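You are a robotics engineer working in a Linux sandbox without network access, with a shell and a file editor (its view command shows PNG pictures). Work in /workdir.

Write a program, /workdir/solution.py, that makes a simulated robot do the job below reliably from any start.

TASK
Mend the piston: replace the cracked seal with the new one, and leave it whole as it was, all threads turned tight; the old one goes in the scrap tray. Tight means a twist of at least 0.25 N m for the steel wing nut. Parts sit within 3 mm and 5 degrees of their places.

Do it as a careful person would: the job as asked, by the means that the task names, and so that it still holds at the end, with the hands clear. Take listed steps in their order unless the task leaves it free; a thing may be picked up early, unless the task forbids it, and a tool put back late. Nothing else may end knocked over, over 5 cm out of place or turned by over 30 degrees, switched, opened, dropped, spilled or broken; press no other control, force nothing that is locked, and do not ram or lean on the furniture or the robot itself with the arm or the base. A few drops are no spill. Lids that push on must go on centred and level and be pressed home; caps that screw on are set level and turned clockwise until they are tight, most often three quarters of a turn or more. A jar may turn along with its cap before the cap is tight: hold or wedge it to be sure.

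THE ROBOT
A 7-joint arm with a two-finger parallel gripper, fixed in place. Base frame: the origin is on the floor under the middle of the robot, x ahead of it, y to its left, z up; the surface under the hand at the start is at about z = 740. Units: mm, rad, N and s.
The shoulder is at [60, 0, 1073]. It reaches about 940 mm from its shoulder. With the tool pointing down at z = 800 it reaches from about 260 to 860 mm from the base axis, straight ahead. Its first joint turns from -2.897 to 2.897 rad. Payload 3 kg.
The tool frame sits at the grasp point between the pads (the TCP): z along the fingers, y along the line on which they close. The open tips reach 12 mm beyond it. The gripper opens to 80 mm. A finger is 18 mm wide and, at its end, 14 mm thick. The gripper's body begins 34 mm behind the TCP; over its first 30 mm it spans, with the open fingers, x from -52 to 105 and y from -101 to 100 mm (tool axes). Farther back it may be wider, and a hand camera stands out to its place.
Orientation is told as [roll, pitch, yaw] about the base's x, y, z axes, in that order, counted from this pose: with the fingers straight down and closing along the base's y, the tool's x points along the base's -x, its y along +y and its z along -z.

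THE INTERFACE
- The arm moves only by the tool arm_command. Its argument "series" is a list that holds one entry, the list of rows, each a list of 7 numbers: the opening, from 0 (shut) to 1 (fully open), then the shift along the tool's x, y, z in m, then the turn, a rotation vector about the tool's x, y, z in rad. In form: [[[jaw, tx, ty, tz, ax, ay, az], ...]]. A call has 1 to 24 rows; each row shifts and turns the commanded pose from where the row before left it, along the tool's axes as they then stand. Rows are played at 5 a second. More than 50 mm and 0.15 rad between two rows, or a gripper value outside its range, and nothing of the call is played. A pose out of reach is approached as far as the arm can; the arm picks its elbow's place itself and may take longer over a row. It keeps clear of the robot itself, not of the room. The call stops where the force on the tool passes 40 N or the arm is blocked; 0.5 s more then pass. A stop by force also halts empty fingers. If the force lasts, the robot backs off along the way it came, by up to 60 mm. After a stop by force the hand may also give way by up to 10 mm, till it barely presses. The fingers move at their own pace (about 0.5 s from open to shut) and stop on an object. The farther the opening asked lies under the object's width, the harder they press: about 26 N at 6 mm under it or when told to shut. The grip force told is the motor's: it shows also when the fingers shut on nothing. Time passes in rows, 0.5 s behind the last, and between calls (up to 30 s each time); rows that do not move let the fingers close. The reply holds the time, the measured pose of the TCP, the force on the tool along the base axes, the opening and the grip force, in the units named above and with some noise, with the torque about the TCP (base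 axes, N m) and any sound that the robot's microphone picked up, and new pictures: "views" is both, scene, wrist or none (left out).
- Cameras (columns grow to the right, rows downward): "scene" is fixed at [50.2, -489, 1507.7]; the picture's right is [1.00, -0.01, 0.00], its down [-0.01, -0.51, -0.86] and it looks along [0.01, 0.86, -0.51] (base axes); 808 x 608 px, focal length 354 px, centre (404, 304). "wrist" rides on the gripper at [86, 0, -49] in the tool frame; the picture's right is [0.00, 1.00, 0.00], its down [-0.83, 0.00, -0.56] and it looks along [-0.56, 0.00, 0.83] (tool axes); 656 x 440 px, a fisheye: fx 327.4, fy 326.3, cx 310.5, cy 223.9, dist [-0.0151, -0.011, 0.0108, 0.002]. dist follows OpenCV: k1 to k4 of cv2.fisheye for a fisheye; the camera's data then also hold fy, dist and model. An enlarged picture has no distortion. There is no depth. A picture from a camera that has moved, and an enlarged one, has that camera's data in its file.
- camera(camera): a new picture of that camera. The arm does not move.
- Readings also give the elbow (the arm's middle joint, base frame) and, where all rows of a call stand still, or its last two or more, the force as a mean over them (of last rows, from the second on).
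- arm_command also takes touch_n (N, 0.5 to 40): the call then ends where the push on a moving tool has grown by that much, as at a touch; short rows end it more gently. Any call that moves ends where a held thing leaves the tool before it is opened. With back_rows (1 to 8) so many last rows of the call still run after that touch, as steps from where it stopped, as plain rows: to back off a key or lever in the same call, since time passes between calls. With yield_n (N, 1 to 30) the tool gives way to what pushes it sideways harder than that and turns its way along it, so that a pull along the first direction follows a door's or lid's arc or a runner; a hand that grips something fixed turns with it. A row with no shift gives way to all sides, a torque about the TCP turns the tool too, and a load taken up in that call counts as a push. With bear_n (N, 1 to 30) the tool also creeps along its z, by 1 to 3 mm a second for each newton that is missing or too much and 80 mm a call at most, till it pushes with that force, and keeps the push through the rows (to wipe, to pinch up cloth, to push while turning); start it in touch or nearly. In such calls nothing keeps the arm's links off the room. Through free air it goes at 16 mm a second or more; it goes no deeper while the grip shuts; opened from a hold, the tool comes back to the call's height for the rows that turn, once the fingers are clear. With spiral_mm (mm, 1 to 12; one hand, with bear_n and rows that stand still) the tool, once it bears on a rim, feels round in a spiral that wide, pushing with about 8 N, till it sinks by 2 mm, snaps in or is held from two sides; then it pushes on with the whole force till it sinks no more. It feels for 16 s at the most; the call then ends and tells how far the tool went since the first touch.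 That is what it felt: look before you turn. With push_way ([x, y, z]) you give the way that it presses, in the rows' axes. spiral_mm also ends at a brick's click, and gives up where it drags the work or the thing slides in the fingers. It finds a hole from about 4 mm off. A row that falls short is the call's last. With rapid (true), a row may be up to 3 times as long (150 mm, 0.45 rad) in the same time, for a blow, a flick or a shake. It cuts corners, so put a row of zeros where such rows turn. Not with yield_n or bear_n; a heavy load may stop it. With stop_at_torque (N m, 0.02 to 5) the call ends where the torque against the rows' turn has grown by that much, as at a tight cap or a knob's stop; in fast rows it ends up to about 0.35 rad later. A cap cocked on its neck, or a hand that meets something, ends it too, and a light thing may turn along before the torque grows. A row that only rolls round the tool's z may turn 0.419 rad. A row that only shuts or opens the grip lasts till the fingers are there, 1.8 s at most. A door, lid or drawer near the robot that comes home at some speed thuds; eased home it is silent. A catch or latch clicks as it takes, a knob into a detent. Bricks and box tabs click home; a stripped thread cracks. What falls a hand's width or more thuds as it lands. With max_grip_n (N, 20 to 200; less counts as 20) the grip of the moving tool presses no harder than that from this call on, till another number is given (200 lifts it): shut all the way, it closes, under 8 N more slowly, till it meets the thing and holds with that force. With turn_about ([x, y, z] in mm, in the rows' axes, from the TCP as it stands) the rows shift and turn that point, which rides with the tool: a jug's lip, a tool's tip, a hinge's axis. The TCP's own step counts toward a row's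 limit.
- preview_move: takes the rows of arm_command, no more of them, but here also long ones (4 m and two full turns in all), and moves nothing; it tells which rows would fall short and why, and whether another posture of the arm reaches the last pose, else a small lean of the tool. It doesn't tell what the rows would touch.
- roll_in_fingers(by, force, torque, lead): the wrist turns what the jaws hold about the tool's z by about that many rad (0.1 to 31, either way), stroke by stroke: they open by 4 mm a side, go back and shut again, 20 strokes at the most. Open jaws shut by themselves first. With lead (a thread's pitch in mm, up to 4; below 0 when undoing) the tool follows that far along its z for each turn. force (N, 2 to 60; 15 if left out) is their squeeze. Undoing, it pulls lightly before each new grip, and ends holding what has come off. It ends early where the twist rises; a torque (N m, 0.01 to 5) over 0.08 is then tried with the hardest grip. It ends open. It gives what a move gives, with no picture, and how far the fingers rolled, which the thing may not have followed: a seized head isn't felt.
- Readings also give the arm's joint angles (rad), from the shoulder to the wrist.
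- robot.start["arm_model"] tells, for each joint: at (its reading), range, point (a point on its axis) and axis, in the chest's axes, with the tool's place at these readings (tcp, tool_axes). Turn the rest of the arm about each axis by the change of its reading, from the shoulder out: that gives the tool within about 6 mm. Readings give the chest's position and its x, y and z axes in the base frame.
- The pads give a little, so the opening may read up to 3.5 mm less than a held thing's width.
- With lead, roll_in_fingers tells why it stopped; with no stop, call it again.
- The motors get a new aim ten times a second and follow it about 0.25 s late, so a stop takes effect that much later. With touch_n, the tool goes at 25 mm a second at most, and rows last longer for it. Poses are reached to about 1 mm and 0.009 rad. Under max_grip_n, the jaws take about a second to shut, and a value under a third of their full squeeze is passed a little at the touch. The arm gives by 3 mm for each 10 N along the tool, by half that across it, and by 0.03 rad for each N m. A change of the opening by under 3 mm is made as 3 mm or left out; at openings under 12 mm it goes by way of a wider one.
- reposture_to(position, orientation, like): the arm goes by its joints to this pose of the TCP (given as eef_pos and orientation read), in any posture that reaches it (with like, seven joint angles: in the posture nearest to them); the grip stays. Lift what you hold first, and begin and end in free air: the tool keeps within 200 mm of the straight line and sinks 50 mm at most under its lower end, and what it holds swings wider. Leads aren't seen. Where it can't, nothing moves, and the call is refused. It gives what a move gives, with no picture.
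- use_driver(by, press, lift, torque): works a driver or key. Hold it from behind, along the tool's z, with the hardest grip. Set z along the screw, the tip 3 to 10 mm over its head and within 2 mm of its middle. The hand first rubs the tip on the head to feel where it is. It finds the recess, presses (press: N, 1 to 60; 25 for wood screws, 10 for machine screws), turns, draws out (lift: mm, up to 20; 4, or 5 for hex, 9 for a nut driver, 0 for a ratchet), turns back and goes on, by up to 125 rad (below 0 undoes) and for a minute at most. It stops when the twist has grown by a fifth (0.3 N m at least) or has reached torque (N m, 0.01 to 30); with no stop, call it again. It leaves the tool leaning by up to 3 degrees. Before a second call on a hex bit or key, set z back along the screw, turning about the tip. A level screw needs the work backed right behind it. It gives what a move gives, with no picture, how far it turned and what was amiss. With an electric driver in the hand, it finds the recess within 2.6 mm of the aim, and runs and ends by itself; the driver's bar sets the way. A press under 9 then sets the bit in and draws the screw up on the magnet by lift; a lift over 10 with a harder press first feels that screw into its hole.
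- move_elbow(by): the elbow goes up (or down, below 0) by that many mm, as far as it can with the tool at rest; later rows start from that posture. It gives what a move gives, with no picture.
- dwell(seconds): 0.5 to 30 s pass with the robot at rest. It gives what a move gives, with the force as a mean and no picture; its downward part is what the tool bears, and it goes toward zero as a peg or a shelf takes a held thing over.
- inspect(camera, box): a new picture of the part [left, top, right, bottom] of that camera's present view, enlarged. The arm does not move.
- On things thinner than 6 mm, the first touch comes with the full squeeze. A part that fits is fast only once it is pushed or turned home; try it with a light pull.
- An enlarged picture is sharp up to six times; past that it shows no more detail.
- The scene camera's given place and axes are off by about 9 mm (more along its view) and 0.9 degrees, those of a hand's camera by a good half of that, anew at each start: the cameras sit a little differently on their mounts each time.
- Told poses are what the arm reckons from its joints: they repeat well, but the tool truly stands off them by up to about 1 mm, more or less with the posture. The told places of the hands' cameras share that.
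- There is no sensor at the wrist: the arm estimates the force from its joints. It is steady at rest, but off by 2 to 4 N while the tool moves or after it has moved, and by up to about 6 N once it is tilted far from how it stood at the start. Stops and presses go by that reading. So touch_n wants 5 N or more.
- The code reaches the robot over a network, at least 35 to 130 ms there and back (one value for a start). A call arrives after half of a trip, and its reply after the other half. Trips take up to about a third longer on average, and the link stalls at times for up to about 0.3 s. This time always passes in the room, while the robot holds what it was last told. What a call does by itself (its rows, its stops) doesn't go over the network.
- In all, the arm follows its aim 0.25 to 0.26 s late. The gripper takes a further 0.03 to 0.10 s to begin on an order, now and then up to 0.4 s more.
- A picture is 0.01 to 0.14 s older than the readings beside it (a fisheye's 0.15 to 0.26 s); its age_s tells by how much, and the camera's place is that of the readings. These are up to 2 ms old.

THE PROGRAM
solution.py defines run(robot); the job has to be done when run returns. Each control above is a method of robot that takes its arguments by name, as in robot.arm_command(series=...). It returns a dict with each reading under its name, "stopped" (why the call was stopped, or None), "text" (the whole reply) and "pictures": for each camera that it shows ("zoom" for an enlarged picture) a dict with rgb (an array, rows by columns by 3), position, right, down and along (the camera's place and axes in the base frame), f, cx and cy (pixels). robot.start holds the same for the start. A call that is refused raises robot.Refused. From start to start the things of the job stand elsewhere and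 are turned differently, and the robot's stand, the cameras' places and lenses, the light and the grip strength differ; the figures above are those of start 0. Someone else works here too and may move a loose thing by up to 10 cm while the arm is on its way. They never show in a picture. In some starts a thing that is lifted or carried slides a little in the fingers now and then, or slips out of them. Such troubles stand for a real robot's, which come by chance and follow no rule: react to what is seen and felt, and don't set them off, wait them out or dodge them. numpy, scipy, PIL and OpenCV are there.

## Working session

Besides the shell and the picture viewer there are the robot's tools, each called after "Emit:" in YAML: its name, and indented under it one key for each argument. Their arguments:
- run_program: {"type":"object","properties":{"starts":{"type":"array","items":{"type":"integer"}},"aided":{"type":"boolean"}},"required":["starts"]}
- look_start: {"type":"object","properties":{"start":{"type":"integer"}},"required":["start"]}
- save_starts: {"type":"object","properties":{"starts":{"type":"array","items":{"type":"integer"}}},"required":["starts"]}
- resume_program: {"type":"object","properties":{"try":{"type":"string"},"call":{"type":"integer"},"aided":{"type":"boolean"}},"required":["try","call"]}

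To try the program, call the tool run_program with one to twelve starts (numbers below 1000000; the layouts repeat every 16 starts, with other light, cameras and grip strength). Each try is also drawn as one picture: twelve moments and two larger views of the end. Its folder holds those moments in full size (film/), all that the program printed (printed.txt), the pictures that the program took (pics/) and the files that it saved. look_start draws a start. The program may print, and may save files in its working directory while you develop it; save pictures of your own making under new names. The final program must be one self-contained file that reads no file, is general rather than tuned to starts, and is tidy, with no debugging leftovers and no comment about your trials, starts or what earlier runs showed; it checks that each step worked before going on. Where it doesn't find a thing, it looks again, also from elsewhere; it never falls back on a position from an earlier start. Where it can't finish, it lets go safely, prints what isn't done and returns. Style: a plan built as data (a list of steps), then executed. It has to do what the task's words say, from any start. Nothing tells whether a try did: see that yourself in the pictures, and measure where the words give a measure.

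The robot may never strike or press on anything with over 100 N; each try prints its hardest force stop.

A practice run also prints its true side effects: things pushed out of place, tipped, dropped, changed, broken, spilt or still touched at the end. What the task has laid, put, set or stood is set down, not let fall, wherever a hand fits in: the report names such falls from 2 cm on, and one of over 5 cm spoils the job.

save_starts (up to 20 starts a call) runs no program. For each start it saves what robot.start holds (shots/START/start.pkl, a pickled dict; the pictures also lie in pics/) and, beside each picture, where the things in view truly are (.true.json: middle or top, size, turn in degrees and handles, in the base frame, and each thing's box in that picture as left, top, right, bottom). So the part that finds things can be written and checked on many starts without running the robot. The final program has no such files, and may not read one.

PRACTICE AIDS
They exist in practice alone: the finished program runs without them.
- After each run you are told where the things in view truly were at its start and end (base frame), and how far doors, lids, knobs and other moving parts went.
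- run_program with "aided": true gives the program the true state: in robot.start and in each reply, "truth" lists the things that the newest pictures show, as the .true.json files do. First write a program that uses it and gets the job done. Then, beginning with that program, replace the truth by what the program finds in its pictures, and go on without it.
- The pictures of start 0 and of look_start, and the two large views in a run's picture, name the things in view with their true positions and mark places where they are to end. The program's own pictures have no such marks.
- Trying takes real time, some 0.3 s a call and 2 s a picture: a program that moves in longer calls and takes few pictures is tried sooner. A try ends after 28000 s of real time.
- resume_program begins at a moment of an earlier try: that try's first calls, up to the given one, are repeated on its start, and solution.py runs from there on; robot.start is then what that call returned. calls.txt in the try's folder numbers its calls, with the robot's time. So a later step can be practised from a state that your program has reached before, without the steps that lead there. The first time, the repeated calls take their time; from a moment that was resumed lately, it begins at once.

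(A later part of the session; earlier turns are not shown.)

```bash
cd /workdir && sed -n 1040,1561p solution.py
```

```text
        return [thing.standing(place) + in_tray, thing.lying(place + TRAY_FLOOR / 2 * by_tray * UP)]

    def leads(self, thing):
        """Places to look for a thing: where it was, then patches of its colour, seen from more and more sides."""
        last = self.poses.get(thing, self.piston)[:3, 3]
        if thing in self.poses:
            yield last
        others = np.array([pose[:3, 3] for other, pose in self.poses.items() if other not in (thing, TRAY)])
        tray = self.poses[TRAY][:3, 3] if TRAY in self.poses and thing is not TRAY else None

        def doubt(spot):
            taken = apart(spot, others).min() < 30 or apart(spot, self.piston[:3, 3]) < 65
            return taken, apart(spot, last)

        for looks, lookout in enumerate([None, *self.lookouts()]):
            self.look_round(lookout)
            spots = [spot for spot in self.bench.spots(thing.colour, thing.area) if apart(spot, SHOULDER) < 900]
            yield from sorted(spots, key=doubt)[:3]
            if tray is not None and (looks > 3 or apart(last, tray) < 150):
                yield tray

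    def locate(self, thing):
        """Find a loose thing and measure its pose."""
        tried = []
        for place in self.leads(thing):
            if any(apart(place, other) < 12 for other in tried):
                continue
            tried.append(place)
            for yaw in (0, 0.9) if thing is NUT else (0,):
                vantages = [self.vantage(place, back, 180, yaw) for back in range(0, 240, 30)]
                vantage, room = self.roomiest(vantages, 80, thing)
                if room > LEAST_ROOM:
                    self.fly(vantage)
                    if any(self.recognise(thing, guesses, 32, least)
                           for guesses, least in zip(self.resting(thing, place), (0.5, 0.58))):
                        return self.poses[thing]
        raise Trouble(f"the {thing.name} is nowhere to be seen")

    def check_grip(self):
        """Measure how the load sits in the fingers; it may have slid and turned between the pads."""
        part = self.arm.load
        middle, radius = part.shape.ball
        view = self.eye.close_up(carry(self.arm.tool @ self.in_hand, middle), 1.1 * radius + 5)
        guesses = [frame(axes=turn([0, pitch, 0])) @ self.in_hand @ frame(axes=turn(yaw * UP))
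                   for pitch, yaw in grid((0.6, 0.075), (0.45 if part is NUT else 0, 0.075))]
        pose, share = match(part.shape, view, self.eye.mount, guesses, (9, 0, 12), 1.5, (1, 1, 1, 0.02, 0.1, 0.15),
                            [(hand(self.arm.opening), np.eye(4))])
        if share < 0.55:
            raise Trouble(f"the {part.name} is not clear in the fingers")
        self.in_hand = pose


# ------------------------------------------------------------------- the job

LEANS = np.arange(-6, 9) * 0.06         # about the line on which the fingers close
SIDE_LEANS = [-0.38], [0.5], [-0.2, 0.25], [0]      # on a fallen part; only the first will stand the nut up
MOST_LEAN, MOST_TIP = 1.25, 0.56        # of the hand and of the part, when a fallen part is stood up
OVER_WINGS = Hold(31, 30)               # a fingertip over each wing of the fallen nut
SWING_OPENING = 66.0                    # lets the fingers pass the nut's wings
STROKE_SWING = YAW_SWING - 0.05
BRISK, GENTLE, CREEP = 0.4, 0.131, 0.06     # turn per row
TIGHT = 0.8                             # N m as measured, which leaves room for the measure's error


def yaws_at(place, along=()):
    """The hand's yaws to choose from: along these lines, or else any."""
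    if len(along):
        return (np.array(along) + np.pi * np.arange(-2, 3)[:, None]).ravel()
    return bearing(place) + np.arange(-7, 14) * np.pi / 12


def biting(grips, points):
    """The grips that have some of these points well between the pads, centred on them."""
    for grip in grips:
        x, y, z = carry(inv(grip), points).T
        between = y[(abs(x) < 6) & (z < 8)]
        if len(between) > 12:
            yield grip @ frame([0, (between.min() + between.max()) / 2, 0])


class Job(Scene):
    """The steps of the repair.  Each can be begun again after trouble."""

    setbacks = 0        # troubles since the load was gripped

    def grasp(self, part, grip, hold):
        """Come down round a part and shut the fingers on it, which centres it between the pads."""
        self.arm.line_up(raised(grip, 32), within=1.0)
        if self.arm.feel_to(grip, push=8):
            raise Trouble(f"the fingers met something on their way to the {part.name}")
        self.arm.shut(slowly=fallen(self.poses[part]))
        if not max(hold.width - 5, 0.6) < self.arm.opening < hold.width + 3:
            raise Trouble(f"the fingers did not get hold of the {part.name}")
        pose = inv(self.arm.tool) @ self.poses[part]
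        squared = turn(swing(pose[:3, 2], pose[:3, 2] * [1, 0, 1])) @ pose[:3, :3]
        self.arm.load, self.in_hand = part, frame([pose[0, 3], -hold.offset, pose[2, 3]], squared)
        self.setbacks = 0

    def grips(self, pose, hold, leans):
        """The tool poses for a hold; on a fallen part the hand leans toward the part's top."""
        sideways = abs(pose[2, 2]) < 0.98
        along = [np.arctan2(pose[1, 2], pose[0, 2])] if sideways else yaw_of(pose) + np.array(hold.yaws)
        for yaw, lean in product(yaws_at(pose[:3, 3], along), leans):
            across = heading(yaw + np.pi / 2)
            place = carry(pose, hold.height * UP) + (hold.offset + hold.drag) * across
            place[2] = max(place[2], self.bench.height + 12.5 + 4 * abs(lean))
            grip = tool_pose(place, yaw, lean * across)
            if grip[:2, 2] @ pose[:2, 2] < 0.1:
                yield grip

    def choose_grip(self, part, pose):
        """The room, the tool pose, the opening to come with and the hold: the first with room, or the roomiest."""
        if fallen(pose):
            options = product(part.side_holds, (26, 14), SIDE_LEANS[:1] if part is NUT else SIDE_LEANS)
        else:
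            options = product((part.hold, *part.other_holds), (22, 10), [LEANS])
        choices = []
        for hold, spare, leans in options:
            opening = hold.width + spare + 2 * abs(hold.drag)
            grip, room = self.roomiest(self.grips(pose, hold, leans), opening, apart_from=part)
            choices.append((room, grip, opening, hold))
            if room > 7:
                break
        return max(choices, key=lambda choice: choice[0])

    def lift_out(self, part, pose):
        """Take a hemmed-in part in whatever way the hand fits, and lay it on the open bench."""
        middle, radius = carry(pose, part.shape.ball[0]), part.shape.ball[1]
        outward, opening = unit((middle - self.piston[:3, 3]) * [1, 1, 0]), 2 * radius + 8
        top = carry(pose, part.shape.skin)[:, 2].max() - middle[2]
        for out, up in sorted(product((0, 6, 12, 18), np.arange(-4, top + 4, 7)), key=sum):
            grips = self.grips(frame(middle + out * outward), Hold(up, opening), np.arange(-6, 7) * 0.12)
            grip, room = self.roomiest(biting(grips, carry(pose, part.shape.skin)), opening, apart_from=part)
            if room > LEAST_ROOM:
                break
        else:
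            return self.drag_out(part, pose)
        self.arm.open(opening)
        self.fly(raised(grip, 60))
        if self.arm.feel_to(grip, push=8):
            self.arm.move(raised(self.arm.aim, 2))
        self.arm.shut(slowly=True)
        if self.arm.opening < 1:
            raise Trouble(f"the fingers did not get hold of the {part.name}")
        self.arm.load, self.in_hand = part, inv(self.arm.tool) @ pose
        self.lay_down()

    def drag_out(self, part, pose):
        """Put the fingertips on a part that no grip fits, and draw it away from what hems it in."""
        points = carry(pose, part.shape.skin)
        top = points[points[:, 2] > points[:, 2].max() - 1.5].mean(0)
        gaps = (top - self.obstacles(apart_from=part)) * [1, 1, 0]
        away = unit((gaps / (norm(gaps, axis=1, keepdims=True) + 5) ** 4).sum(0))
        presses = self.grips(frame(top + 4 * away), Hold(12, 0), np.arange(-4, 5) * 0.12)
        press, room = self.roomiest(presses, 0, apart_from=part)
        if room < LEAST_ROOM:
            raise Trouble(f"the hand does not fit in at the {part.name}")
        self.arm.shut()
        self.fly(raised(press, 35))
        if self.arm.feel_to(raised(press, -5), push=5):
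            self.arm.move(raised(self.arm.aim, -1.5))
            self.arm.move(shifted(self.arm.aim, 24 * away), pace=3, touch_n=15)
        self.rise()

    def level_wings(self, pose):
        """Press both wings of the fallen nut down; resting on one, it would roll out of the grip."""
        press, room = self.roomiest(self.grips(pose, OVER_WINGS, [0]), OVER_WINGS.width, apart_from=NUT)
        if room > LEAST_ROOM:
            self.arm.open(OVER_WINGS.width)
            self.fly(raised(press, 35))
            self.arm.feel_to(raised(press, 5), push=8)
            self.rise()

    def pick_up(self, part):
        """Take a loose part from the bench."""
        pose = self.locate(part)
        if apart(pose[:3, 3], self.poses[TRAY][:3, 3]) < 130:
            self.locate(TRAY)
        if self.choose_grip(part, pose)[0] < LEAST_ROOM:
            self.lift_out(part, pose)
            pose = self.locate(part)
        if part is NUT and abs(pose[2, 0]) > 0.2:
            self.level_wings(pose)
            pose = self.locate(part)
        room, grip, opening, hold = self.choose_grip(part, pose)
        if room < LEAST_ROOM:
            raise Trouble(f"the hand does not fit in at the {part.name}")
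        self.arm.open(opening)
        self.fly(raised(grip, 42))
        if not self.recognise(part, [pose], 5):
            raise Trouble(f"the {part.name} is no longer where it was")
        self.grasp(part, shifted(grip, (self.poses[part] - pose)[:3, 3] * [1, 1, 0]), hold)
        self.rise()

    def take_off(self, part):
        """Take the topmost part off the rod."""
        if part is NUT:
            self.unscrew()
        else:
            self.arm.open(part.hold.width + 22)
            self.fly(self.vantage(self.piston[:3, 3], 0, 170))
            if not self.see_on_rod(part, [self.poses[part]], 3):
                raise Trouble(f"the {part.name} is not seen on the rod")
            place = self.poses[part][:3, 3] + part.hold.height * UP
            self.grasp(part, tool_pose(place, bearing(place)), part.hold)
            if not self.lift_off(part, pace=4, pull=15):
                self.arm.open(part.hold.width + 22)
                raise Trouble(f"the {part.name} does not come off the rod")
        self.rise()

    def lift_off(self, part, pace, pull):
        """Draw the gripped part up till it is clear of the rod; returns whether it came."""
        start, self.arm.load = self.arm.aim, part
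        self.stack.remove(part)
        if self.arm.feel_to(raised(start, self.piston[2, 3] + ROD_TOP + 6 - self.foot_height()), pace, pull):
            self.arm.load = None
            self.stack.append(part)
            self.arm.feel_to(start)
        return self.arm.load is part

    def hold(self, part):
        if self.arm.load is not part:
            (self.take_off if part in self.stack else self.pick_up)(part)
        self.check_grip()

    def placing(self, place, yaw, tip=0.0):
        """The tool pose, with this yaw, that stands the load on a place: upright, or tipped to lessen the lean."""
        lean = yaw_and_lean(inv(self.in_hand))[1]
        tool = self.arm.load.shape.stood_on(place, turn(-tip * unit(lean))) @ inv(self.in_hand)
        return spun(tool, place, yaw - yaw_and_lean(tool)[0])

    def foot_height(self):
        return self.arm.load.shape.lowest(self.arm.tool @ self.in_hand)

    def bring_over(self, place):
        """Bring the load over a place; returns the tip and the gap that the hand's room calls for there."""
        lean = norm(yaw_and_lean(inv(self.in_hand))[1])
        options = product(np.arange(max(lean - MOST_LEAN, 0), lean + 0.01, 0.06), (0, 9, 18))
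        for tip, gap in sorted(options, key=lambda option: (max(option[0], MOST_TIP), option[1])):
            goals = [self.placing(place + gap * UP, yaw, tip) for yaw in yaws_at(place)]
            goal, room = self.roomiest(goals, self.arm.opening + 10)
            if room > 2:
                self.fly(raised(goal, 40))
                self.check_grip()
                return tip, gap
        raise Trouble(f"the hand does not fit in where the {self.arm.load.name} is to go")

    def set_down(self, place, tip, gap):
        """Lower the load onto the place below it and let go; if it is tipped, it settles on its foot."""
        part = self.arm.load
        goal = self.placing(place + gap * UP, yaw_and_lean(self.arm.aim)[0], tip)
        if norm(turn_of(inv(self.arm.aim) @ goal)) > 0.1:
            raise Trouble(f"the {part.name} has turned in the fingers")
        self.arm.feel_to(raised(goal, -4))
        if self.foot_height() > place[2] + gap + 3:
            raise Trouble(f"the {part.name} did not come down where it should")
        self.poses[part] = frame(place)
        self.arm.open(self.arm.opening + 10)
        self.arm.move(raised(self.arm.aim, 45), pace=12)
        if not self.recognise(part, part.standing(place), 6 + 12 * tip):
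            raise Trouble(f"the {part.name} does not stand where it was put")

    def checked_spot(self):
        """A free place that a fresh look from above shows to be bare still."""
        for _ in range(3):
            spot = self.free_spot()
            self.fly(self.vantage(spot, 0, 200))
            self.look_round()
            if self.bench.room()[self.bench.index(spot)] > 60:
                return spot
        return self.free_spot()

    def lay_down(self):
        """Lower the load onto the open bench by feel and let go; if it lies, its top is toward the robot."""
        self.rise()
        spot = self.checked_spot()
        lows = [tool_pose(spot + 12.5 * UP, yaw) for yaw in yaws_at(spot)]
        outward = heading(bearing(spot))
        low, room = self.roomiest([low for low in lows if (low @ self.in_hand)[:3, 2] @ outward < 0.2], 80)
        if room < LEAST_ROOM:
            raise Trouble("the hand does not fit in at the free place")
        self.fly(raised(low, 60))
        self.arm.feel_to(low)
        self.poses[self.arm.load] = frame(spot)
        self.arm.open(80)
        self.rise()

    def set_aside(self, part):
        self.hold(part)
        spot = self.checked_spot()
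        self.set_down(spot, *self.bring_over(spot))

    def hold_square(self, part):
        """Have the part straight between the fingers, if need be by setting it down and taking it again."""
        self.hold(part)
        twisted = part is NUT and abs(self.in_hand[1, 0]) > 0.6
        if twisted or abs(self.in_hand[1, 3]) > 5 or self.in_hand[2, 2] > -np.cos(0.14):
            self.set_aside(part)
            self.hold(part)

    def scrap(self, part):
        self.hold_square(part)
        tray = self.locate(TRAY)
        tip, gap = self.bring_over(tray[:3, 3] + TRAY_FLOOR * UP)
        if not self.recognise(TRAY, [tray], 5, least=0.42):
            raise Trouble("the tray is no longer where it was")
        self.set_down(self.poses[TRAY][:3, 3] + TRAY_FLOOR * UP, tip, gap)

    def put_on(self, part):
        """Bring a part over the rod, slide it down and let go; the nut goes as far as its thread."""
        self.hold_square(part)
        top = self.piston[:3, 3] + ROD_TOP * UP
        yaws = yaws_at(top, [yaw_of(self.piston) + WING_LEAD] if part is NUT else ())
        goal, _ = self.roomiest([self.placing(top + 40 * UP, yaw) for yaw in yaws], self.arm.opening)
        if goal is None:
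            raise Trouble("the rod is out of reach")
        yaw = yaw_and_lean(goal)[0]
        self.fly(goal)
        for _ in range(3):
            self.arm.line_up(self.placing(top + 6 * UP, yaw), within=0.4)
            self.check_grip()
            if apart((self.arm.tool @ self.in_hand)[:3, 3], top) < 0.6:
                break
        rest = self.seat(part)[:3, 3] + (THREAD_LENGTH if part is NUT else 0) * UP
        self.arm.feel_to(self.placing(rest - 4 * UP, yaw), pace=3)
        if self.foot_height() > top[2] - 2:
            self.arm.feel_for_hole()
        if self.foot_height() > rest[2] + 2.5:
            raise Trouble(f"the {part.name} did not go down the rod")
        self.poses[part] = self.arm.tool @ self.in_hand
        self.stack.append(part)
        self.arm.open(SWING_OPENING if part is NUT else part.hold.width + 22)

    def seated(self, part):
        """Whether a look shows the part on the rod, as far down as it slides."""
        if part not in self.stack:
            return False
        if part is NUT:
            return self.over_nut() < THREAD_LENGTH + 2
        self.fly(self.vantage(self.piston[:3, 3], 0, 160))
        if not self.see_on_rod(part, [self.poses[part]], 4):
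            raise Trouble(f"the {part.name} is not seen on the rod")
        return abs(self.over_seat(part)) < 2

    def fit(self, part):
        if not self.seated(part):
            self.put_on(part)
            if not self.seated(part):
                raise Trouble(f"the {part.name} is not on its seat")

    # The wing nut

    def over_nut(self):
        """Open the fingers and measure the wings' heading; returns how far the nut stands over its seat."""
        if self.arm.jaws != SWING_OPENING:
            self.arm.open(SWING_OPENING)
        if self.askew or apart(self.arm.aim[:3, 3], self.piston[:3, 3]) > 5:
            self.fly(self.vantage(self.piston[:3, 3], 0, 180))
        if not (self.see_on_rod(NUT, [self.poses[NUT]], 1.5, least=0.7)
                or self.see_on_rod(NUT, NUT.standing(self.seat(NUT)[:3, 3] + 5 * UP), 9)):
            raise Trouble("the wing nut is not seen on the rod")
        return self.over_seat(NUT)

    def grip_nut(self, sense):
        """Grip the hub to undo the nut (sense 1) or to do it up (-1); returns the angle for one stroke."""
        place = np.r_[self.piston[:2, 3], self.poses[NUT][2, 3] + NUT.hold.height]
        first = bearing(place) + MID_YAW - sense * STROKE_SWING
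        used = sense * (yaw_of(self.poses[NUT]) - first) % np.pi
        grip = tool_pose(place, first + sense * used)
        if norm(self.arm.aim[:3, 3] - place) < 5 and norm(yaw_and_lean(self.arm.aim)[1]) < 0.05:
            level = tool_pose(place, yaw_and_lean(self.arm.aim)[0])
            self.arm.play([level, *way(level, grip, 40, BRISK)])
            self.arm.shut()
        else:
            self.fly(raised(grip, 42))
            self.grasp(NUT, grip, NUT.hold)
        self.arm.load, self.in_hand = None, inv(grip) @ self.poses[NUT]
        return sense * min(np.pi, 2 * STROKE_SWING - used)

    def turn_nut(self, angle, twist, **guards):
        """Turn the gripped nut along its thread; returns whether a guard ended the turn."""
        goal = raised(spun(self.arm.aim, self.piston[:3, 3], angle), THREAD_PITCH * angle / (2 * np.pi))
        stopped = self.arm.move(goal, twist=twist, **guards)
        self.poses[NUT] = self.arm.aim @ self.in_hand
        return stopped

    def unscrew(self):
        """Undo the nut till a light pull lifts it; it is then in the fingers."""
        for _ in range(24):
            height = self.over_nut()
            stroke = self.grip_nut(1)
            near_end = height > THREAD_LENGTH - 1.2
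            if near_end and self.lift_off(NUT, pace=1.5, pull=8):
                return
            self.turn_nut(stroke, GENTLE if near_end or height < 0.5 else BRISK, stop_at_torque=0.9)
        raise Trouble("the wing nut does not come loose")

    def turn_home(self):
        """Turn on in small steps; the pads slip round the hub till the wings bear on the fingers."""
        for _ in range(22):
            if not in_reach(spun(self.arm.aim, self.piston[:3, 3], -CREEP)):
                break
            self.turn_nut(-CREEP, GENTLE)
            if self.arm.torque > TIGHT - 0.2:
                if self.arm.release_twist(NUT.hold.width + 12) > TIGHT:
                    return True
                self.arm.shut()
        return False

    def tighten(self):
        """Run the nut down to its seat and turn it till the twist is there."""
        for _ in range(30):
            near_seat = self.over_nut() < 2
            stopped = self.turn_nut(self.grip_nut(-1), GENTLE if near_seat else BRISK, stop_at_torque=0.4)
            if stopped and near_seat and self.turn_home():
                self.arm.open(SWING_OPENING)
                return
        raise Trouble("the wing nut does not get tight")

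    # Before and after

    def survey(self):
        for lookout in self.lookouts()[:2]:
            self.look_round(lookout)

    def inspect_tray(self):
        """See that the cracked seal is still in the tray, or put it there."""
        seal = self.locate(OLD_SEAL)
        if (abs((inv(self.locate(TRAY)) @ seal)[:2, 3]) > 45).any():
            self.scrap(OLD_SEAL)

    def inspect_piston(self):
        self.fly(self.vantage(self.piston[:3, 3], 0, 180))
        if abs(self.over_nut()) > 1.5:
            raise Trouble("the wing nut is not down on the follower")

    def stand_clear(self):
        self.fly(self.vantage(self.piston[:3, 3], 250, 330))

    def recover(self, trouble):
        """Free the hand and lift it clear, ready for another go; a lost part may have slid down the rod."""
        place = self.arm.tool[:3, 3]
        if isinstance(trouble, Slip):
            self.poses[trouble.part] = frame(self.bench.places(place[:2]))
        if self.arm.load is None and self.arm.jaws == 0:
            self.arm.open(self.arm.opening + 25)
        if isinstance(trouble, Stuck):
            self.arm.unwind(self.vantage(place, 100, 330))
        self.rise()
        self.setbacks += 1
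        if self.arm.load and self.setbacks > 2:
            self.lay_down()
        elif self.arm.load:
            yaw = wrap(yaw_and_lean(self.arm.aim)[0] - bearing(place) + 0.8, 2.0)
            self.fly(self.vantage(place, 40, 200, yaw))
        if isinstance(trouble, Slip) and apart(place, self.piston[:3, 3]) < 60:
            part = trouble.part
            self.arm.open(80)
            self.fly(self.vantage(self.piston[:3, 3], 0, 190))
            if self.see_on_rod(part, part.standing(self.piston[:3, 3] + 24 * UP), 26):
                self.stack.append(part)

    def let_go(self):
        if self.arm.load:
            self.lay_down()
        self.rise()


# ------------------------------------------------------------------ the plan

@dataclass(frozen=True)
class Step:
    what: str
    action: Callable
    things: tuple = ()


PLAN = [
    Step("find the piston", Job.find_piston),
    Step("look over the bench", Job.survey),
    Step("find the new seal", Job.locate, (NEW_SEAL,)),
    Step("find the scrap tray", Job.locate, (TRAY,)),
    Step("undo the wing nut and set it aside", Job.set_aside, (NUT,)),
    Step("take off the follower and set it aside", Job.set_aside, (FOLLOWER,)),
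    Step("put the cracked seal in the scrap tray", Job.scrap, (OLD_SEAL,)),
    Step("put the new seal on the rod", Job.fit, (NEW_SEAL,)),
    Step("put the follower back", Job.fit, (FOLLOWER,)),
    Step("put the wing nut back", Job.fit, (NUT,)),
    Step("turn the wing nut tight", Job.tighten),
    Step("check the piston", Job.inspect_piston),
    Step("check the scrap tray", Job.inspect_tray),
    Step("stand clear", Job.stand_clear),
]
ASKEW = 0.0, 0.0, 0.5, -0.3, 0.0, 0.25      # how the looks are turned in each go at a step


def attempt(job, action, things=(), goes=12):
    """Do a step, beginning it again after trouble; returns the last trouble if it never went through."""
    trouble = None
    for go in range(goes):
        job.askew = ASKEW[go % len(ASKEW)]
        try:
            if trouble:
                job.recover(trouble)
            action(job, *things)
            return None
        except (Trouble, job.arm.robot.Refused) as error:
            trouble = error
            print(f"Trouble: {trouble}.")
    return trouble


def run(robot):
    job = Job(Arm(robot))
    for number, step in enumerate(PLAN):
        trouble = attempt(job, step.action, step.things)
        if trouble:
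            attempt(job, Job.recover, (trouble,), goes=2)
            attempt(job, Job.let_go, goes=3)
            print("Not done:", "; ".join(left.what for left in PLAN[number:]) + ".")
            return
    print("The piston has its new seal, and the cracked one is in the scrap tray.")
```

Emit:
run_program:
  starts: [6000,6001,6002,6003,6004,6005,6006,6007,6008,6011,6012,6013]

```text
start 6000: the program ran to its end; ended at 607 s after 402 calls; force stops 0; side effects: none; picture: runs/054_start6000/film.png
truly, at the start (base frame, mm): backing plate middle [622.0, 481.0, 813.0], turned -45.0 degrees; new seal middle [717.0, 374.0, 749.0], turned 32.0 degrees; brass follower middle [622.0, 481.0, 835.0], turned -45.0 degrees; steel wing nut middle [622.0, 481.0, 864.0], turned -45.0 degrees; cracked seal middle [622.0, 481.0, 825.0], turned -45.0 degrees; scrap tray top [453.0, 665.0, 744.0], turned -45.0 degrees
truly, at the end (base frame, mm): backing plate middle [622.0, 481.0, 813.0], turned -45.0 degrees; new seal middle [622.0, 481.0, 825.0], turned 73.0 degrees; brass follower middle [621.0, 481.0, 835.0], turned -45.0 degrees; steel wing nut middle [622.0, 481.0, 864.0], turned -45.0 degrees; cracked seal middle [453.0, 665.0, 753.0], turned -11.0 degrees; scrap tray top [453.0, 665.0, 744.0], turned -45.0 degrees
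Trouble: the pictures of the piston do not agree.
The piston has its new seal, and the cracked one is in the scrap tray.

start 6001: the program ran to its end; ended at 551 s after 378 calls; force stops 0; side effects: none; picture: runs/054_start6001/film.png
truly, at the start (base frame, mm): backing plate middle [622.0, 410.0, 813.0], turned -45.0 degrees; new seal middle [522.0, 312.0, 749.0], turned -25.0 degrees; brass follower middle [622.0, 410.0, 835.0], turned -45.0 degrees; steel wing nut middle [622.0, 410.0, 864.0], turned -45.0 degrees; cracked seal middle [622.0, 410.0, 825.0], turned -45.0 degrees; scrap tray top [452.0, 594.0, 744.0], turned -45.0 degrees
truly, at the end (base frame, mm): backing plate middle [622.0, 411.0, 813.0], turned -44.0 degrees; new seal middle [623.0, 410.0, 825.0], turned -23.0 degrees; brass follower middle [622.0, 411.0, 835.0], turned -45.0 degrees; steel wing nut middle [622.0, 410.0, 864.0], turned 137.0 degrees; cracked seal middle [453.0, 595.0, 753.0], turned -69.0 degrees; scrap tray top [452.0, 594.0, 744.0], turned -45.0 degrees
The piston has its new seal, and the cracked one is in the scrap tray.

start 6002: the program ran to its end; ended at 593 s after 414 calls; force stops 0; side effects: none; picture: runs/054_start6002/film.png
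truly, at the start (base frame, mm): backing plate middle [693.0, 269.0, 813.0], turned -45.0 degrees; new seal middle [650.0, 134.0, 749.0], turned -143.0 degrees; brass follower middle [693.0, 269.0, 835.0], turned -45.0 degrees; steel wing nut middle [693.0, 269.0, 864.0], turned -45.0 degrees; cracked seal middle [693.0, 269.0, 825.0], turned -45.0 degrees; scrap tray top [523.0, 453.0, 744.0], turned -45.0 degrees
truly, at the end (base frame, mm): backing plate middle [693.0, 269.0, 813.0], turned -45.0 degrees; new seal middle [694.0, 269.0, 825.0], turned -148.0 degrees; brass follower middle [693.0, 269.0, 835.0], turned -44.0 degrees; steel wing nut middle [693.0, 269.0, 864.0], turned 133.0 degrees; cracked seal middle [523.0, 453.0, 753.0], turned -54.0 degrees; scrap tray top [523.0, 453.0, 744.0], turned -45.0 degrees; scrap tray middle [523.0, 453.0, 754.0], turned -45.0 degrees
Trouble: the follower is no longer where it was.
Trouble: the follower slipped out of the fingers.
The piston has its new seal, and the cracked one is in the scrap tray.

start 6003: the program ran to its end; ended at 794 s after 518 calls; force stops 0; side effects: none; picture: runs/054_start6003/film.png
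truly, at the start (base frame, mm): backing plate middle [693.0, 339.0, 813.0], turned -45.0 degrees; new seal middle [567.0, 188.0, 749.0], turned -68.0 degrees; brass follower middle [693.0, 339.0, 835.0], turned -45.0 degrees; steel wing nut middle [693.0, 339.0, 864.0], turned -45.0 degrees; cracked seal middle [693.0, 339.0, 825.0], turned -45.0 degrees; scrap tray top [523.0, 523.0, 744.0], turned -45.0 degrees
truly, at the end (base frame, mm): backing plate middle [693.0, 340.0, 813.0], turned -45.0 degrees; new seal middle [693.0, 340.0, 825.0], turned -52.0 degrees; brass follower middle [693.0, 340.0, 835.0], turned -39.0 degrees; steel wing nut middle [693.0, 339.0, 864.0], turned 146.0 degrees; cracked seal middle [524.0, 524.0, 753.0], turned 5.0 degrees; scrap tray top [523.0, 523.0, 744.0], turned -45.0 degrees; scrap tray middle [523.0, 523.0, 754.0], turned -45.0 degrees
Trouble: the wing nut slipped out of the fingers.
Trouble: the wing nut slipped out of the fingers.
Trouble: the follower slipped out of the fingers.
Trouble: the wing nut slipped out of the fingers.
Trouble: the wing nut slipped out of the fingers.
The piston has its new seal, and the cracked one is in the scrap tray.

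start 6004: the program ran to its end; ended at 668 s after 437 calls; force stops 0; side effects: none; picture: runs/054_start6004/film.png
truly, at the start (base frame, mm): backing plate middle [658.0, 446.0, 813.0], turned -45.0 degrees; new seal middle [759.0, 231.0, 749.0], turned -145.0 degrees; brass follower middle [658.0, 446.0, 835.0], turned -45.0 degrees; steel wing nut middle [658.0, 446.0, 864.0], turned -45.0 degrees; cracked seal middle [658.0, 446.0, 825.0], turned -45.0 degrees; scrap tray top [488.0, 629.0, 744.0], turned -45.0 degrees
truly, at the end (base frame, mm): backing plate middle [657.0, 446.0, 813.0], turned -45.0 degrees; new seal middle [657.0, 445.0, 825.0], turned -126.0 degrees; brass follower middle [658.0, 446.0, 835.0], turned -45.0 degrees; steel wing nut middle [658.0, 446.0, 864.0], turned 134.0 degrees; cracked seal middle [488.0, 630.0, 753.0], turned -70.0 degrees; scrap tray top [488.0, 629.0, 744.0], turned -45.0 degrees
Trouble: the wing nut slipped out of the fingers.
The piston has its new seal, and the cracked one is in the scrap tray.

start 6005: the program ran to its end; ended at 560 s after 375 calls; force stops 0; side effects: none; picture: runs/054_start6005/film.png
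truly, at the start (base frame, mm): backing plate middle [587.0, 375.0, 813.0], turned -45.0 degrees; new seal middle [548.0, 178.0, 749.0], turned -125.0 degrees; brass follower middle [587.0, 375.0, 835.0], turned -45.0 degrees; steel wing nut middle [587.0, 375.0, 864.0], turned -45.0 degrees; cracked seal middle [587.0, 375.0, 825.0], turned -45.0 degrees; scrap tray top [417.0, 559.0, 744.0], turned -45.0 degrees
truly, at the end (base frame, mm): backing plate middle [587.0, 374.0, 813.0], turned -45.0 degrees; new seal middle [587.0, 374.0, 825.0], turned -109.0 degrees; brass follower middle [587.0, 374.0, 835.0], turned -43.0 degrees; steel wing nut middle [587.0, 375.0, 864.0], turned -43.0 degrees; cracked seal middle [418.0, 560.0, 753.0], turned -68.0 degrees; scrap tray top [417.0, 559.0, 744.0], turned -45.0 degrees
The piston has its new seal, and the cracked one is in the scrap tray.

start 6006: the program ran to its end; ended at 599 s after 400 calls; force stops 0; side effects: none; picture: runs/054_start6006/film.png
truly, at the start (base frame, mm): backing plate middle [693.0, 269.0, 813.0], turned -45.0 degrees; new seal middle [846.0, 130.0, 749.0], turned -4.0 degrees; brass follower middle [693.0, 269.0, 835.0], turned -45.0 degrees; steel wing nut middle [693.0, 269.0, 864.0], turned -45.0 degrees; cracked seal middle [693.0, 269.0, 825.0], turned -45.0 degrees; scrap tray top [523.0, 453.0, 744.0], turned -45.0 degrees
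truly, at the end (base frame, mm): backing plate middle [693.0, 268.0, 813.0], turned -45.0 degrees; new seal middle [693.0, 269.0, 825.0], turned 9.0 degrees; brass follower middle [693.0, 268.0, 835.0], turned -45.0 degrees; steel wing nut middle [693.0, 269.0, 864.0], turned 138.0 degrees; cracked seal middle [523.0, 453.0, 753.0], turned -54.0 degrees; scrap tray top [523.0, 453.0, 744.0], turned -45.0 degrees; scrap tray middle [523.0, 453.0, 754.0], turned -45.0 degrees
Trouble: the follower is no longer where it was.
The piston has its new seal, and the cracked one is in the scrap tray.

start 6007: the program ran to its end; ended at 605 s after 403 calls; force stops 0; side effects: none; picture: runs/054_start6007/film.png
truly, at the start (base frame, mm): backing plate middle [658.0, 375.0, 813.0], turned -45.0 degrees; new seal middle [623.0, 171.0, 749.0], turned -108.0 degrees; brass follower middle [658.0, 375.0, 835.0], turned -45.0 degrees; steel wing nut middle [658.0, 375.0, 864.0], turned -45.0 degrees; cracked seal middle [658.0, 375.0, 825.0], turned -45.0 degrees; scrap tray top [488.0, 559.0, 744.0], turned -45.0 degrees
truly, at the end (base frame, mm): backing plate middle [657.0, 376.0, 813.0], turned -44.0 degrees; new seal middle [658.0, 376.0, 825.0], turned -92.0 degrees; brass follower middle [657.0, 376.0, 835.0], turned -55.0 degrees; steel wing nut middle [658.0, 375.0, 864.0], turned -44.0 degrees; cracked seal middle [488.0, 559.0, 753.0], turned 6.0 degrees; scrap tray top [488.0, 559.0, 744.0], turned -45.0 degrees
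Trouble: the follower is no longer where it was.
The piston has its new seal, and the cracked one is in the scrap tray.

start 6008: the program ran to its end; ended at 590 s after 387 calls; force stops 0; side effects: none; picture: runs/054_start6008/film.png
truly, at the start (base frame, mm): backing plate middle [728.0, 375.0, 813.0], turned -45.0 degrees; new seal middle [635.0, 181.0, 749.0], turned 139.0 degrees; brass follower middle [728.0, 375.0, 835.0], turned -45.0 degrees; steel wing nut middle [728.0, 375.0, 864.0], turned -45.0 degrees; cracked seal middle [728.0, 375.0, 825.0], turned -45.0 degrees; scrap tray top [559.0, 559.0, 744.0], turned -45.0 degrees
truly, at the end (base frame, mm): backing plate middle [728.0, 376.0, 813.0], turned -44.0 degrees; new seal middle [728.0, 375.0, 825.0], turned 151.0 degrees; brass follower middle [729.0, 375.0, 835.0], turned -39.0 degrees; steel wing nut middle [728.0, 375.0, 864.0], turned -43.0 degrees; cracked seal middle [561.0, 559.0, 753.0], turned 4.0 degrees; scrap tray top [559.0, 559.0, 744.0], turned -45.0 degrees; scrap tray middle [559.0, 559.0, 754.0], turned -45.0 degrees
The piston has its new seal, and the cracked one is in the scrap tray.

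start 6011: the program ran to its end; ended at 603 s after 423 calls; force stops 0; side effects: none; picture: runs/054_start6011/film.png
truly, at the start (base frame, mm): backing plate middle [680.0, -100.0, 813.0], turned -90.0 degrees; new seal middle [491.0, -164.0, 749.0], turned 74.0 degrees; brass follower middle [680.0, -100.0, 835.0], turned -90.0 degrees; steel wing nut middle [680.0, -100.0, 864.0], turned -90.0 degrees; cracked seal middle [680.0, -100.0, 825.0], turned -90.0 degrees; scrap tray top [690.0, 150.0, 744.0], turned -90.0 degrees
truly, at the end (base frame, mm): backing plate middle [680.0, -101.0, 813.0], turned -90.0 degrees; new seal middle [679.0, -101.0, 825.0], turned 87.0 degrees; brass follower middle [679.0, -101.0, 835.0], turned -89.0 degrees; steel wing nut middle [680.0, -100.0, 864.0], turned 96.0 degrees; cracked seal middle [690.0, 149.0, 753.0], turned -112.0 degrees; scrap tray top [690.0, 150.0, 744.0], turned -90.0 degrees
Trouble: the follower did not go down the rod.
The piston has its new seal, and the cracked one is in the scrap tray.

start 6012: the program ran to its end; ended at 579 s after 396 calls; force stops 0; side effects: none; picture: runs/054_start6012/film.png
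truly, at the start (base frame, mm): backing plate middle [658.0, 304.0, 813.0], turned -45.0 degrees; new seal middle [811.0, 248.0, 749.0], turned -21.0 degrees; brass follower middle [658.0, 304.0, 835.0], turned -45.0 degrees; steel wing nut middle [658.0, 304.0, 864.0], turned -45.0 degrees; cracked seal middle [658.0, 304.0, 825.0], turned -45.0 degrees; scrap tray top [634.0, 185.0, 744.0], turned -106.0 degrees
truly, at the end (base frame, mm): backing plate middle [658.0, 304.0, 813.0], turned -45.0 degrees; new seal middle [658.0, 304.0, 825.0], turned -27.0 degrees; brass follower middle [657.0, 304.0, 835.0], turned -40.0 degrees; steel wing nut middle [658.0, 304.0, 864.0], turned -44.0 degrees; cracked seal middle [633.0, 185.0, 753.0], turned -129.0 degrees; scrap tray top [634.0, 185.0, 744.0], turned -106.0 degrees; scrap tray middle [634.0, 185.0, 754.0], turned -106.0 degrees
Trouble: the follower slipped out of the fingers.
The piston has its new seal, and the cracked one is in the scrap tray.

start 6013: the program ran to its end; ended at 590 s after 409 calls; force stops 0; side effects: none; picture: runs/054_start6013/film.png
truly, at the start (base frame, mm): backing plate middle [780.0, -200.0, 813.0], turned -90.0 degrees; new seal middle [849.0, -250.0, 749.0], turned -27.0 degrees; brass follower middle [780.0, -200.0, 835.0], turned -90.0 degrees; steel wing nut middle [780.0, -200.0, 864.0], turned -90.0 degrees; cracked seal middle [780.0, -200.0, 825.0], turned -90.0 degrees; scrap tray top [790.0, 50.0, 744.0], turned -90.0 degrees
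truly, at the end (base frame, mm): backing plate middle [780.0, -200.0, 813.0], turned -90.0 degrees; new seal middle [780.0, -200.0, 825.0], turned 137.0 degrees; brass follower middle [779.0, -200.0, 835.0], turned -83.0 degrees; steel wing nut middle [780.0, -200.0, 864.0], turned -89.0 degrees; cracked seal middle [791.0, 50.0, 753.0], turned -40.0 degrees; scrap tray top [790.0, 50.0, 744.0], turned -90.0 degrees; scrap tray middle [790.0, 50.0, 754.0], turned -90.0 degrees
Trouble: the new seal is no longer where it was.
The piston has its new seal, and the cracked one is in the scrap tray.
```

```bash
cd /workdir; ls runs/054_start6003 runs/054_start6003/film; tail -45 runs/054_start6003/calls.txt | cut -c1-260; cat dev/hook.py; cat dev/lg.sh; ls dev
```

```text
runs/054_start6003:
calls.txt
film
film.png
pics
printed.txt
solution.py

runs/054_start6003/film:
00_0s.png
01_35s.png
02_58s.png
03_96s.png
04_142s.png
05_200s.png
06_248s.png
07_348s.png
08_484s.png
09_638s.png
10_709s.png
11_794s.png
474 726.7 s arm_command
475 728.2 s arm_command
476 733.6 s arm_command
477 735.0 s arm_command
478 736.0 s dwell
479 736.1 s inspect
480 739.1 s arm_command
481 740.5 s arm_command
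482 745.9 s arm_command
483 746.9 s arm_command
484 748.0 s dwell
485 748.1 s inspect
486 751.0 s arm_command
487 752.3 s arm_command
488 757.7 s arm_command
489 758.9 s arm_command
490 760.0 s dwell
491 760.1 s inspect
492 762.9 s arm_command
493 764.3 s arm_command
494 766.8 s arm_command
495 767.6 s arm_command
496 768.5 s arm_command
497 769.3 s arm_command
498 770.1 s arm_command
499 770.9 s arm_command
500 771.6 s arm_command
501 772.4 s arm_command
502 773.4 s arm_command
503 774.6 s arm_command
504 775.4 s arm_command
505 776.4 s arm_command
506 777.4 s arm_command
507 778.6 s arm_command
508 781.2 s arm_command
509 782.3 s dwell
510 782.5 s inspect
511 783.1 s inspect
512 785.7 s arm_command
513 786.8 s dwell
514 786.9 s inspect
515 788.6 s arm_command
516 789.7 s dwell
517 789.8 s inspect
518 793.6 s arm_command


# ======== dev hook
import pickle, time, builtins, traceback
np.set_printoptions(suppress=True, linewidth=220, precision=2)
_L = open('log.txt', 'a'); _S = dict(n=0, job=None, truth={})
def log(*a):
    j = _S['job']; builtins.print('%6.1f' % (j.arm.reading['t'] if j else 0), *a, file=_L, flush=True)
def print(*a):
    builtins.print(*a); log('PRINT', *a)
def tilt_of(pose): return norm(swing(pose[:3, 2], UP))
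def _ps(p):
    return 'None' if p is None else f"{p[:3,3]} yaw {np.degrees(yaw_of(p)):.1f} tilt {np.degrees(tilt_of(p)):.1f}"
def _overlay(view, camera, shape, pose, screens=()):
    ic = inv(camera); pts, t = visible_edges(shape, ic @ pose, view, [(b, ic @ p) for b, p in screens])
    im = view.picture['rgb'][..., ::-1].copy()
    if len(pts):
        px, n = view.project(carry(ic @ pose, pts), t @ (ic @ pose)[:3, :3].T); sc = view.focal[0] / (ic @ pose)[2, 3]
        off, r = view.nearest_edges(px, n, max(.4 * sc, 1.5))
        for q, o, rr in zip(px, off, r): cv2.circle(im, tuple((q * 16).astype(int)), 22, (0, 255, 0) if rr > .2 and abs(o) < max(.3 * sc, 1) else (255, 0, 255), -1, cv2.LINE_AA, 4)
    return im
def _shname(shape):
    for n, s in (('cup', CUP), ('nut', NUT.shape), ('follower', FOLLOWER.shape), ('tray', TRAY.shape)):
        if s is shape: return n
    return 'piston'
_match = match
def match(shape, view, camera, guesses, shifts, step, spread, screens=()):
    t = time.process_time(); pose, share = _match(shape, view, camera, guesses, shifts, step, spread, screens); t = time.process_time() - t
    _S['n'] += 1; n = '%03d_%s' % (_S['n'], _shname(shape))
    log('  match', n, _ps(pose), 'share %.2f' % share, 'moved', pose[:3, 3] - guesses[0][:3, 3], 'cpu %.1f' % t)
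    im = _overlay(view, camera, shape, pose, screens); cv2.putText(im, n + ' %.2f' % share, (5, 25), 0, .8, (255, 255, 0), 2)
    cv2.imwrite('m' + n + '.jpg', im)
    j = _S['job']
    pickle.dump(dict(picture={k: v for k, v in view.picture.items() if k != 'rgb'}, png=cv2.imencode('.png', view.picture['rgb'])[1], tool=view.tool, camera=camera, guesses=guesses, pose=pose, opening=j.arm.opening, piston=j.piston, stack=[p.name for p in j.stack], truth=_S['truth']), open('m' + n + '.pkl', 'wb'))
    return pose, share
_take = Bench.take_in
def take_in(self, view, camera, screens):
    _take(self, view, camera, screens); _S['n'] += 1
    im = np.clip(np.exp(self.tint) * 128, 0, 255).astype(np.uint8)[..., ::-1].copy(); im[~self.seen] //= 6
    im[self.bare] = im[self.bare] * .6 + np.array([100, 0, 0])
    cv2.drawContours(im, cv2.findContours(self.top, cv2.RETR_LIST, cv2.CHAIN_APPROX_NONE)[0], -1, (0, 255, 255), 1)
    im = np.vstack([im[::-1, ::-1], np.zeros((440 - im.shape[0], im.shape[1], 3), np.uint8)])
    cv2.imwrite('w%03d.jpg' % _S['n'], np.hstack([view.picture['rgb'][..., ::-1], im])); log('  wide', _S['n'], view.tool[:3, 3])
    pickle.dump(dict(picture={k: v for k, v in view.picture.items() if k != 'rgb'}, png=cv2.imencode('.png', view.picture['rgb'])[1], tool=view.tool, camera=camera, opening=_S['job'].arm.opening), open('w%03d.pkl' % _S['n'], 'wb'))
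Bench.take_in = take_in
def _wrap(cls, name, show=None):
    f = getattr(cls, name)
    def g(self, *a, **k):
        if show is None: log(name, *[getattr(x, 'name', '') for x in a])
        r = f(self, *a, **k)
        if show: log('  ' + name, show(self, a, r))
        return r
    setattr(cls, name, g)
for _n in ('pick_up', 'take_off', 'set_down', 'grasp', 'unscrew', 'put_on', 'seated', 'recover', 'bring_over', 'lift_out', 'drag_out', 'lay_down', 'level_wings'): _wrap(Job, _n)
_mt = lambda e: np.r_[e.mount[:3, 3], 1000 * turn_of(e.mount @ inv(e._m0))]
_wrap(Eye, 'align_on_fingers', lambda s, a, r: _mt(s)); _wrap(Eye, 'align_on', lambda s, a, r: f'{_mt(s)} {_ps(r)}')
_wrap(Scene, 'roomiest', lambda s, a, r: 'none' if r[0] is None else f'{r[0][:3,3]} {np.hstack(yaw_and_lean(r[0]))} room {r[1]:.1f}')
_wrap(Scene, 'free_spot', lambda s, a, r: r); _wrap(Bench, 'spots', lambda s, a, r: f'{a[0]} {[p[:2].round().tolist() for p in r]}')
_wrap(Scene, 'check_grip', lambda s, a, r: f'{s.in_hand[:3,3]} axis {s.in_hand[:3,2]*1000}'); _wrap(Scene, 'has_colour', lambda s, a, r: r) if 0 else 0
_wrap(Arm, 'release_twist', lambda s, a, r: '%.2f' % r)
_adjust = adjust
def adjust(sightings, *a):
    x, found = _adjust(sightings, *a)
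    if len(sightings) > 1:
        log('  adjust', x, found)
        pickle.dump([dict(picture=v.picture, tool=v.tool) for _, v, _ in sightings], open('cal%d.pkl' % len(sightings), 'wb'))
    return x, found
class _Robot:
    def __init__(s, r): s._r = r; s.start = r.start; s.Refused = r.Refused; s.calls = 0
    def __getattr__(s, n):
        f = getattr(s._r, n)
        def g(**k):
            r = f(**k); s.calls += 1
            t = r.get('truth')
            if t:
                t = t['things'] if isinstance(t, dict) else t
                for x in t:
                    if 'centre' in x:
                        v = (x['centre'], x['yaw'], x['tilt'])
                        if _S['truth'].get(x['name']) != v: log('      TRUE', x['name'], *v)
                        _S['truth'][x['name']] = v
            if n == 'arm_command':
                extra = [l for l in r['text'].split('\n') if l.split(':')[0] not in ('t', 'eef_pos', 'orientation', 'wrist_force', 'ft_torque', 'opening', 'grasp_force', 'joint angles', 'elbow', 'chest position', 'chest axes', 'mean force', "joints allow a turn about the tool's z of")]
                log('      #%d' % s.calls, len(k['series'][0]), {a: b for a, b in k.items() if a != 'series'} or '', r['eef_pos'], r['orientation'], 'F', r['wrist_force'], 'Tz', r['ft_torque'][2], 'o', r['opening'], [e[:110] for e in extra] or '')
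            return r
        return g
_init = Scene.__init__
def _i(self, arm):
    _init(self, arm); _S['job'] = self; self.eye._m0 = self.eye.mount
Scene.__init__ = _i
_attempt = attempt
def attempt(job, action, things=(), goes=12):
    log('=== STEP', action.__name__, *[getattr(t, 'name', '') for t in things]); return _attempt(job, action, things, goes)
_run = run
def run(robot):
    try: _run(_Robot(robot))
    except Exception: log(traceback.format_exc()); raise
    log('END')
#!/bin/bash
# usage: lg.sh run  -> log without plain moves
grep -v "^ *[0-9.]* *#[0-9]* [0-9]*  \[.*o [0-9.]* *$" /workdir/runs/$1/log.txt | cut -c1-${2:-200}
base.py
build.sh
cal1.pkl
calib0.py
calib1.py
calib2.py
calib3.py
e1.py
e2.py
e3.py
e4.py
e5.py
e6.py
e7.py
e8.py
ed.py
h.py
hook.py
lg.sh
m1.py
mm.py
mounts.pkl
slips.py
t1.py
t10.py
t11.py
t12.py
t13.py
t14.py
t15.py
t16.py
t17.py
t18.py
t19.py
t2.py
t20.py
t21.py
t22.py
t3.py
t30.py
t31.py
t32.py
t4.py
t40.py
t41.py
t42.py
t43.py
t44.py
t5.py
t6.py
t7.py
t8.py
t9.py
x_4012.py
x_askew.py
x_drop.py
x_lay.py
x_lie.py
x_lie0.py
x_nut.py
x_rim.py
x_sp.py
x_state.py
```

View /workdir/runs/054_start6003/film.png

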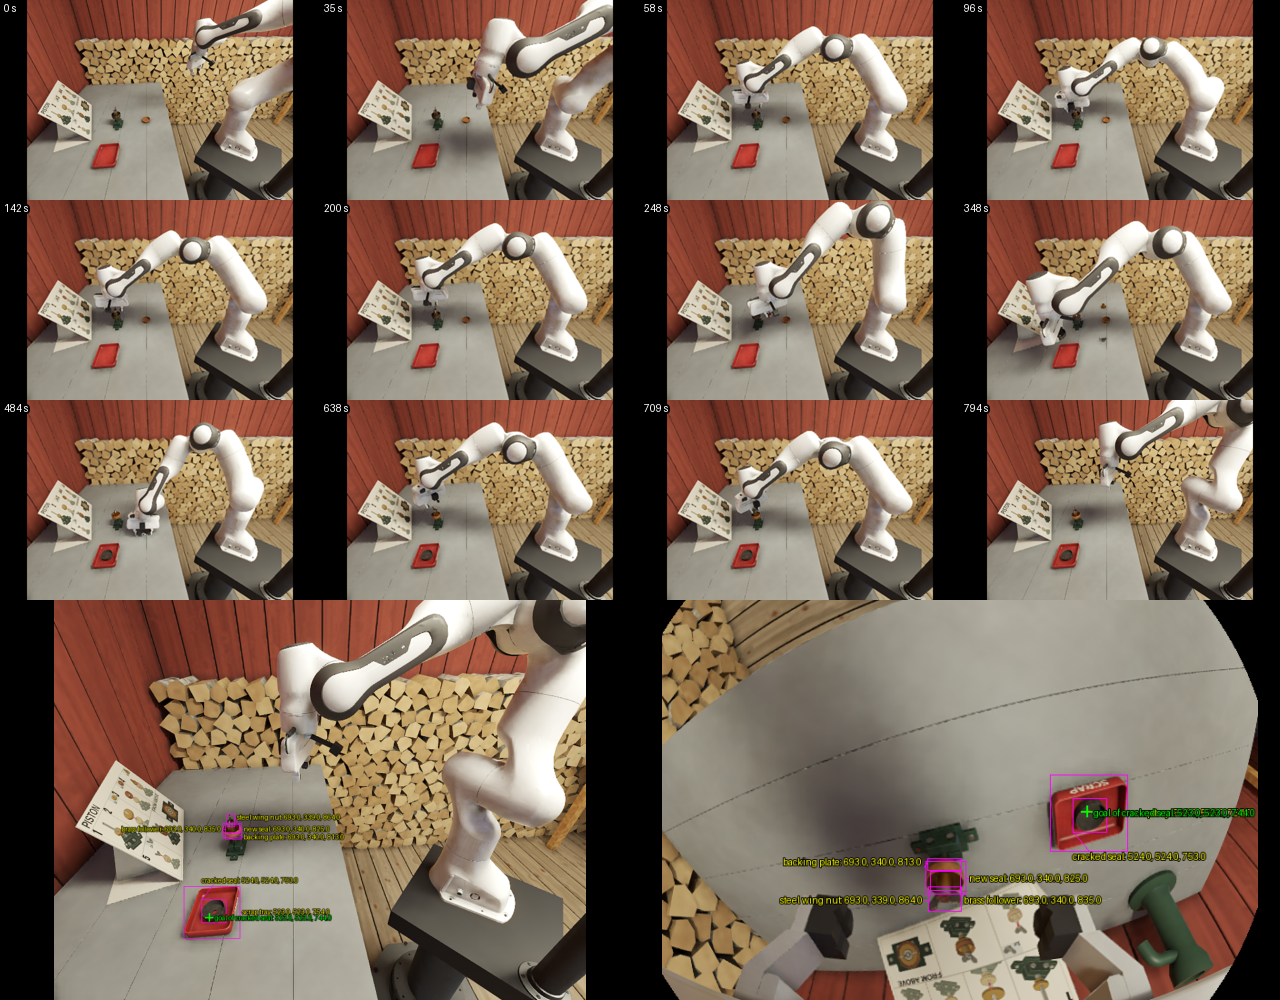

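```bash
cd /workdir && cp solution.py /tmp/final_054.py && cp -r src /tmp/src_054 && cat dev/x_nut.py; echo ------; cat dev/x_state.py; echo -----; cat dev/x_sp.py; echo; ls runs | tail -30; head -5 runs/054_start6003/calls.txt; ls runs/054_start6003/pics | tail -12
```

```text
def _run(robot):
    robot.start=dict(robot.start); robot.start['pictures']=robot.camera(camera='wrist')['pictures']
    job=Job(Arm(robot)); arm=job.arm
    arm.jaws=0; arm.play([arm.aim]); start=arm.aim; c=start[:3,3]
    print('pull', arm.feel_to(raised(start,11),1.5,8), arm.tool[:3,3]); arm.feel_to(start)
    print('pull 15', arm.feel_to(raised(start,11),1.5,15), arm.tool[:3,3]); arm.feel_to(start)
    print('ccw', arm.move(spun(start,c,0.5),twist=0.1,stop_at_torque=0.4), arm.twist())
    arm.open(66); arm.move(start); arm.shut()
    for a in (0.3,0.6):
        print('cw', arm.move(spun(start,c,-a),twist=0.1), arm.twist())
        print('ccw', arm.move(spun(start,c,0.4),twist=0.1,stop_at_torque=0.4), arm.twist())
        s=arm.aim
        r=arm.feel_to(raised(s,11),1.5,8); print('pull', r, arm.tool[:3,3])
        if not r: return
        arm.feel_to(s); arm.open(66); arm.move(start); arm.shut()
------

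def resumed(robot, stack, nut):
    robot.start=dict(robot.start); robot.start['pictures']=robot.camera(camera='wrist')['pictures']
    job=Job(Arm(robot))
    job.eye.mount=np.array([[-0.004153, -0.828295, -0.560164, 86.651217], [0.999972, -0.007067, 0.003104, -1.425174], [-0.006605, -0.560136, 0.8283, -46.39267], [0.0, 0.0, 0.0, 1.0]])
    job.piston=np.array([[0.001912, -0.999998, 0.0, 779.685317], [0.999998, 0.001912, 0.0, -200.485582], [0.0, 0.0, 1.0, 816.279042], [0.0, 0.0, 0.0, 1.0]]); job.bench.height=job.piston[2,3]-76
    job.stack=stack; job.poses.update({p:job.seat(p) for p in stack}); job.poses[NUT]=frame(nut)
    job.rise(); job.survey()
    return job
-----

def _run(robot):
    robot.start=dict(robot.start); robot.start['pictures']=robot.camera(camera='wrist')['pictures']
    job=Job(Arm(robot)); arm=job.arm
    arm.jaws=0
    for off in ((0,0),(0,1.5),(-2.5,0),(1.5,-1.5)):
        if off!=(0,0):
            arm.move(raised(arm.aim,905-arm.aim[2,3]),pace=6); arm.line_up(frame([727.8+off[0],375.6+off[1],899],arm.aim[:3,:3]),0.3)
            print('feel',arm.feel_to(raised(arm.aim,-20),pace=3),arm.tool[:3,3])
        arm.feel_for_hole(); print(arm.reading['t'],arm.tool[:3,3],arm.reading['wrist_force'],arm.reading['stopped'],[l for l in arm.reading['text'].split('\n') if 'spiral' in l or 'touch' in l or 'command' in l])
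        arm.play([arm.aim]*2); print(' then',arm.tool[:3,3],arm.reading['wrist_force'])

047_start316
048_start4000
048_start4001
048_start4002
048_start4003
048_start4004
048_start4005
048_start4006
048_start4007
048_start4011
048_start4012
048_start4013
048_start4014
049_start4012
050_start4012
051_start4012
052_start4012
053_start4012
054_start6000
054_start6001
054_start6002
054_start6003
054_start6004
054_start6005
054_start6006
054_start6007
054_start6008
054_start6011
054_start6012
054_start6013
1 0.1 s camera
2 3.3 s arm_command
3 4.1 s arm_command
4 5.2 s dwell
5 5.3 s inspect
537_zoom.json
537_zoom.png
543_zoom.json
543_zoom.png
562_zoom.json
562_zoom.png
563_zoom.json
563_zoom.png
567_zoom.json
567_zoom.png
570_zoom.json
570_zoom.png
```

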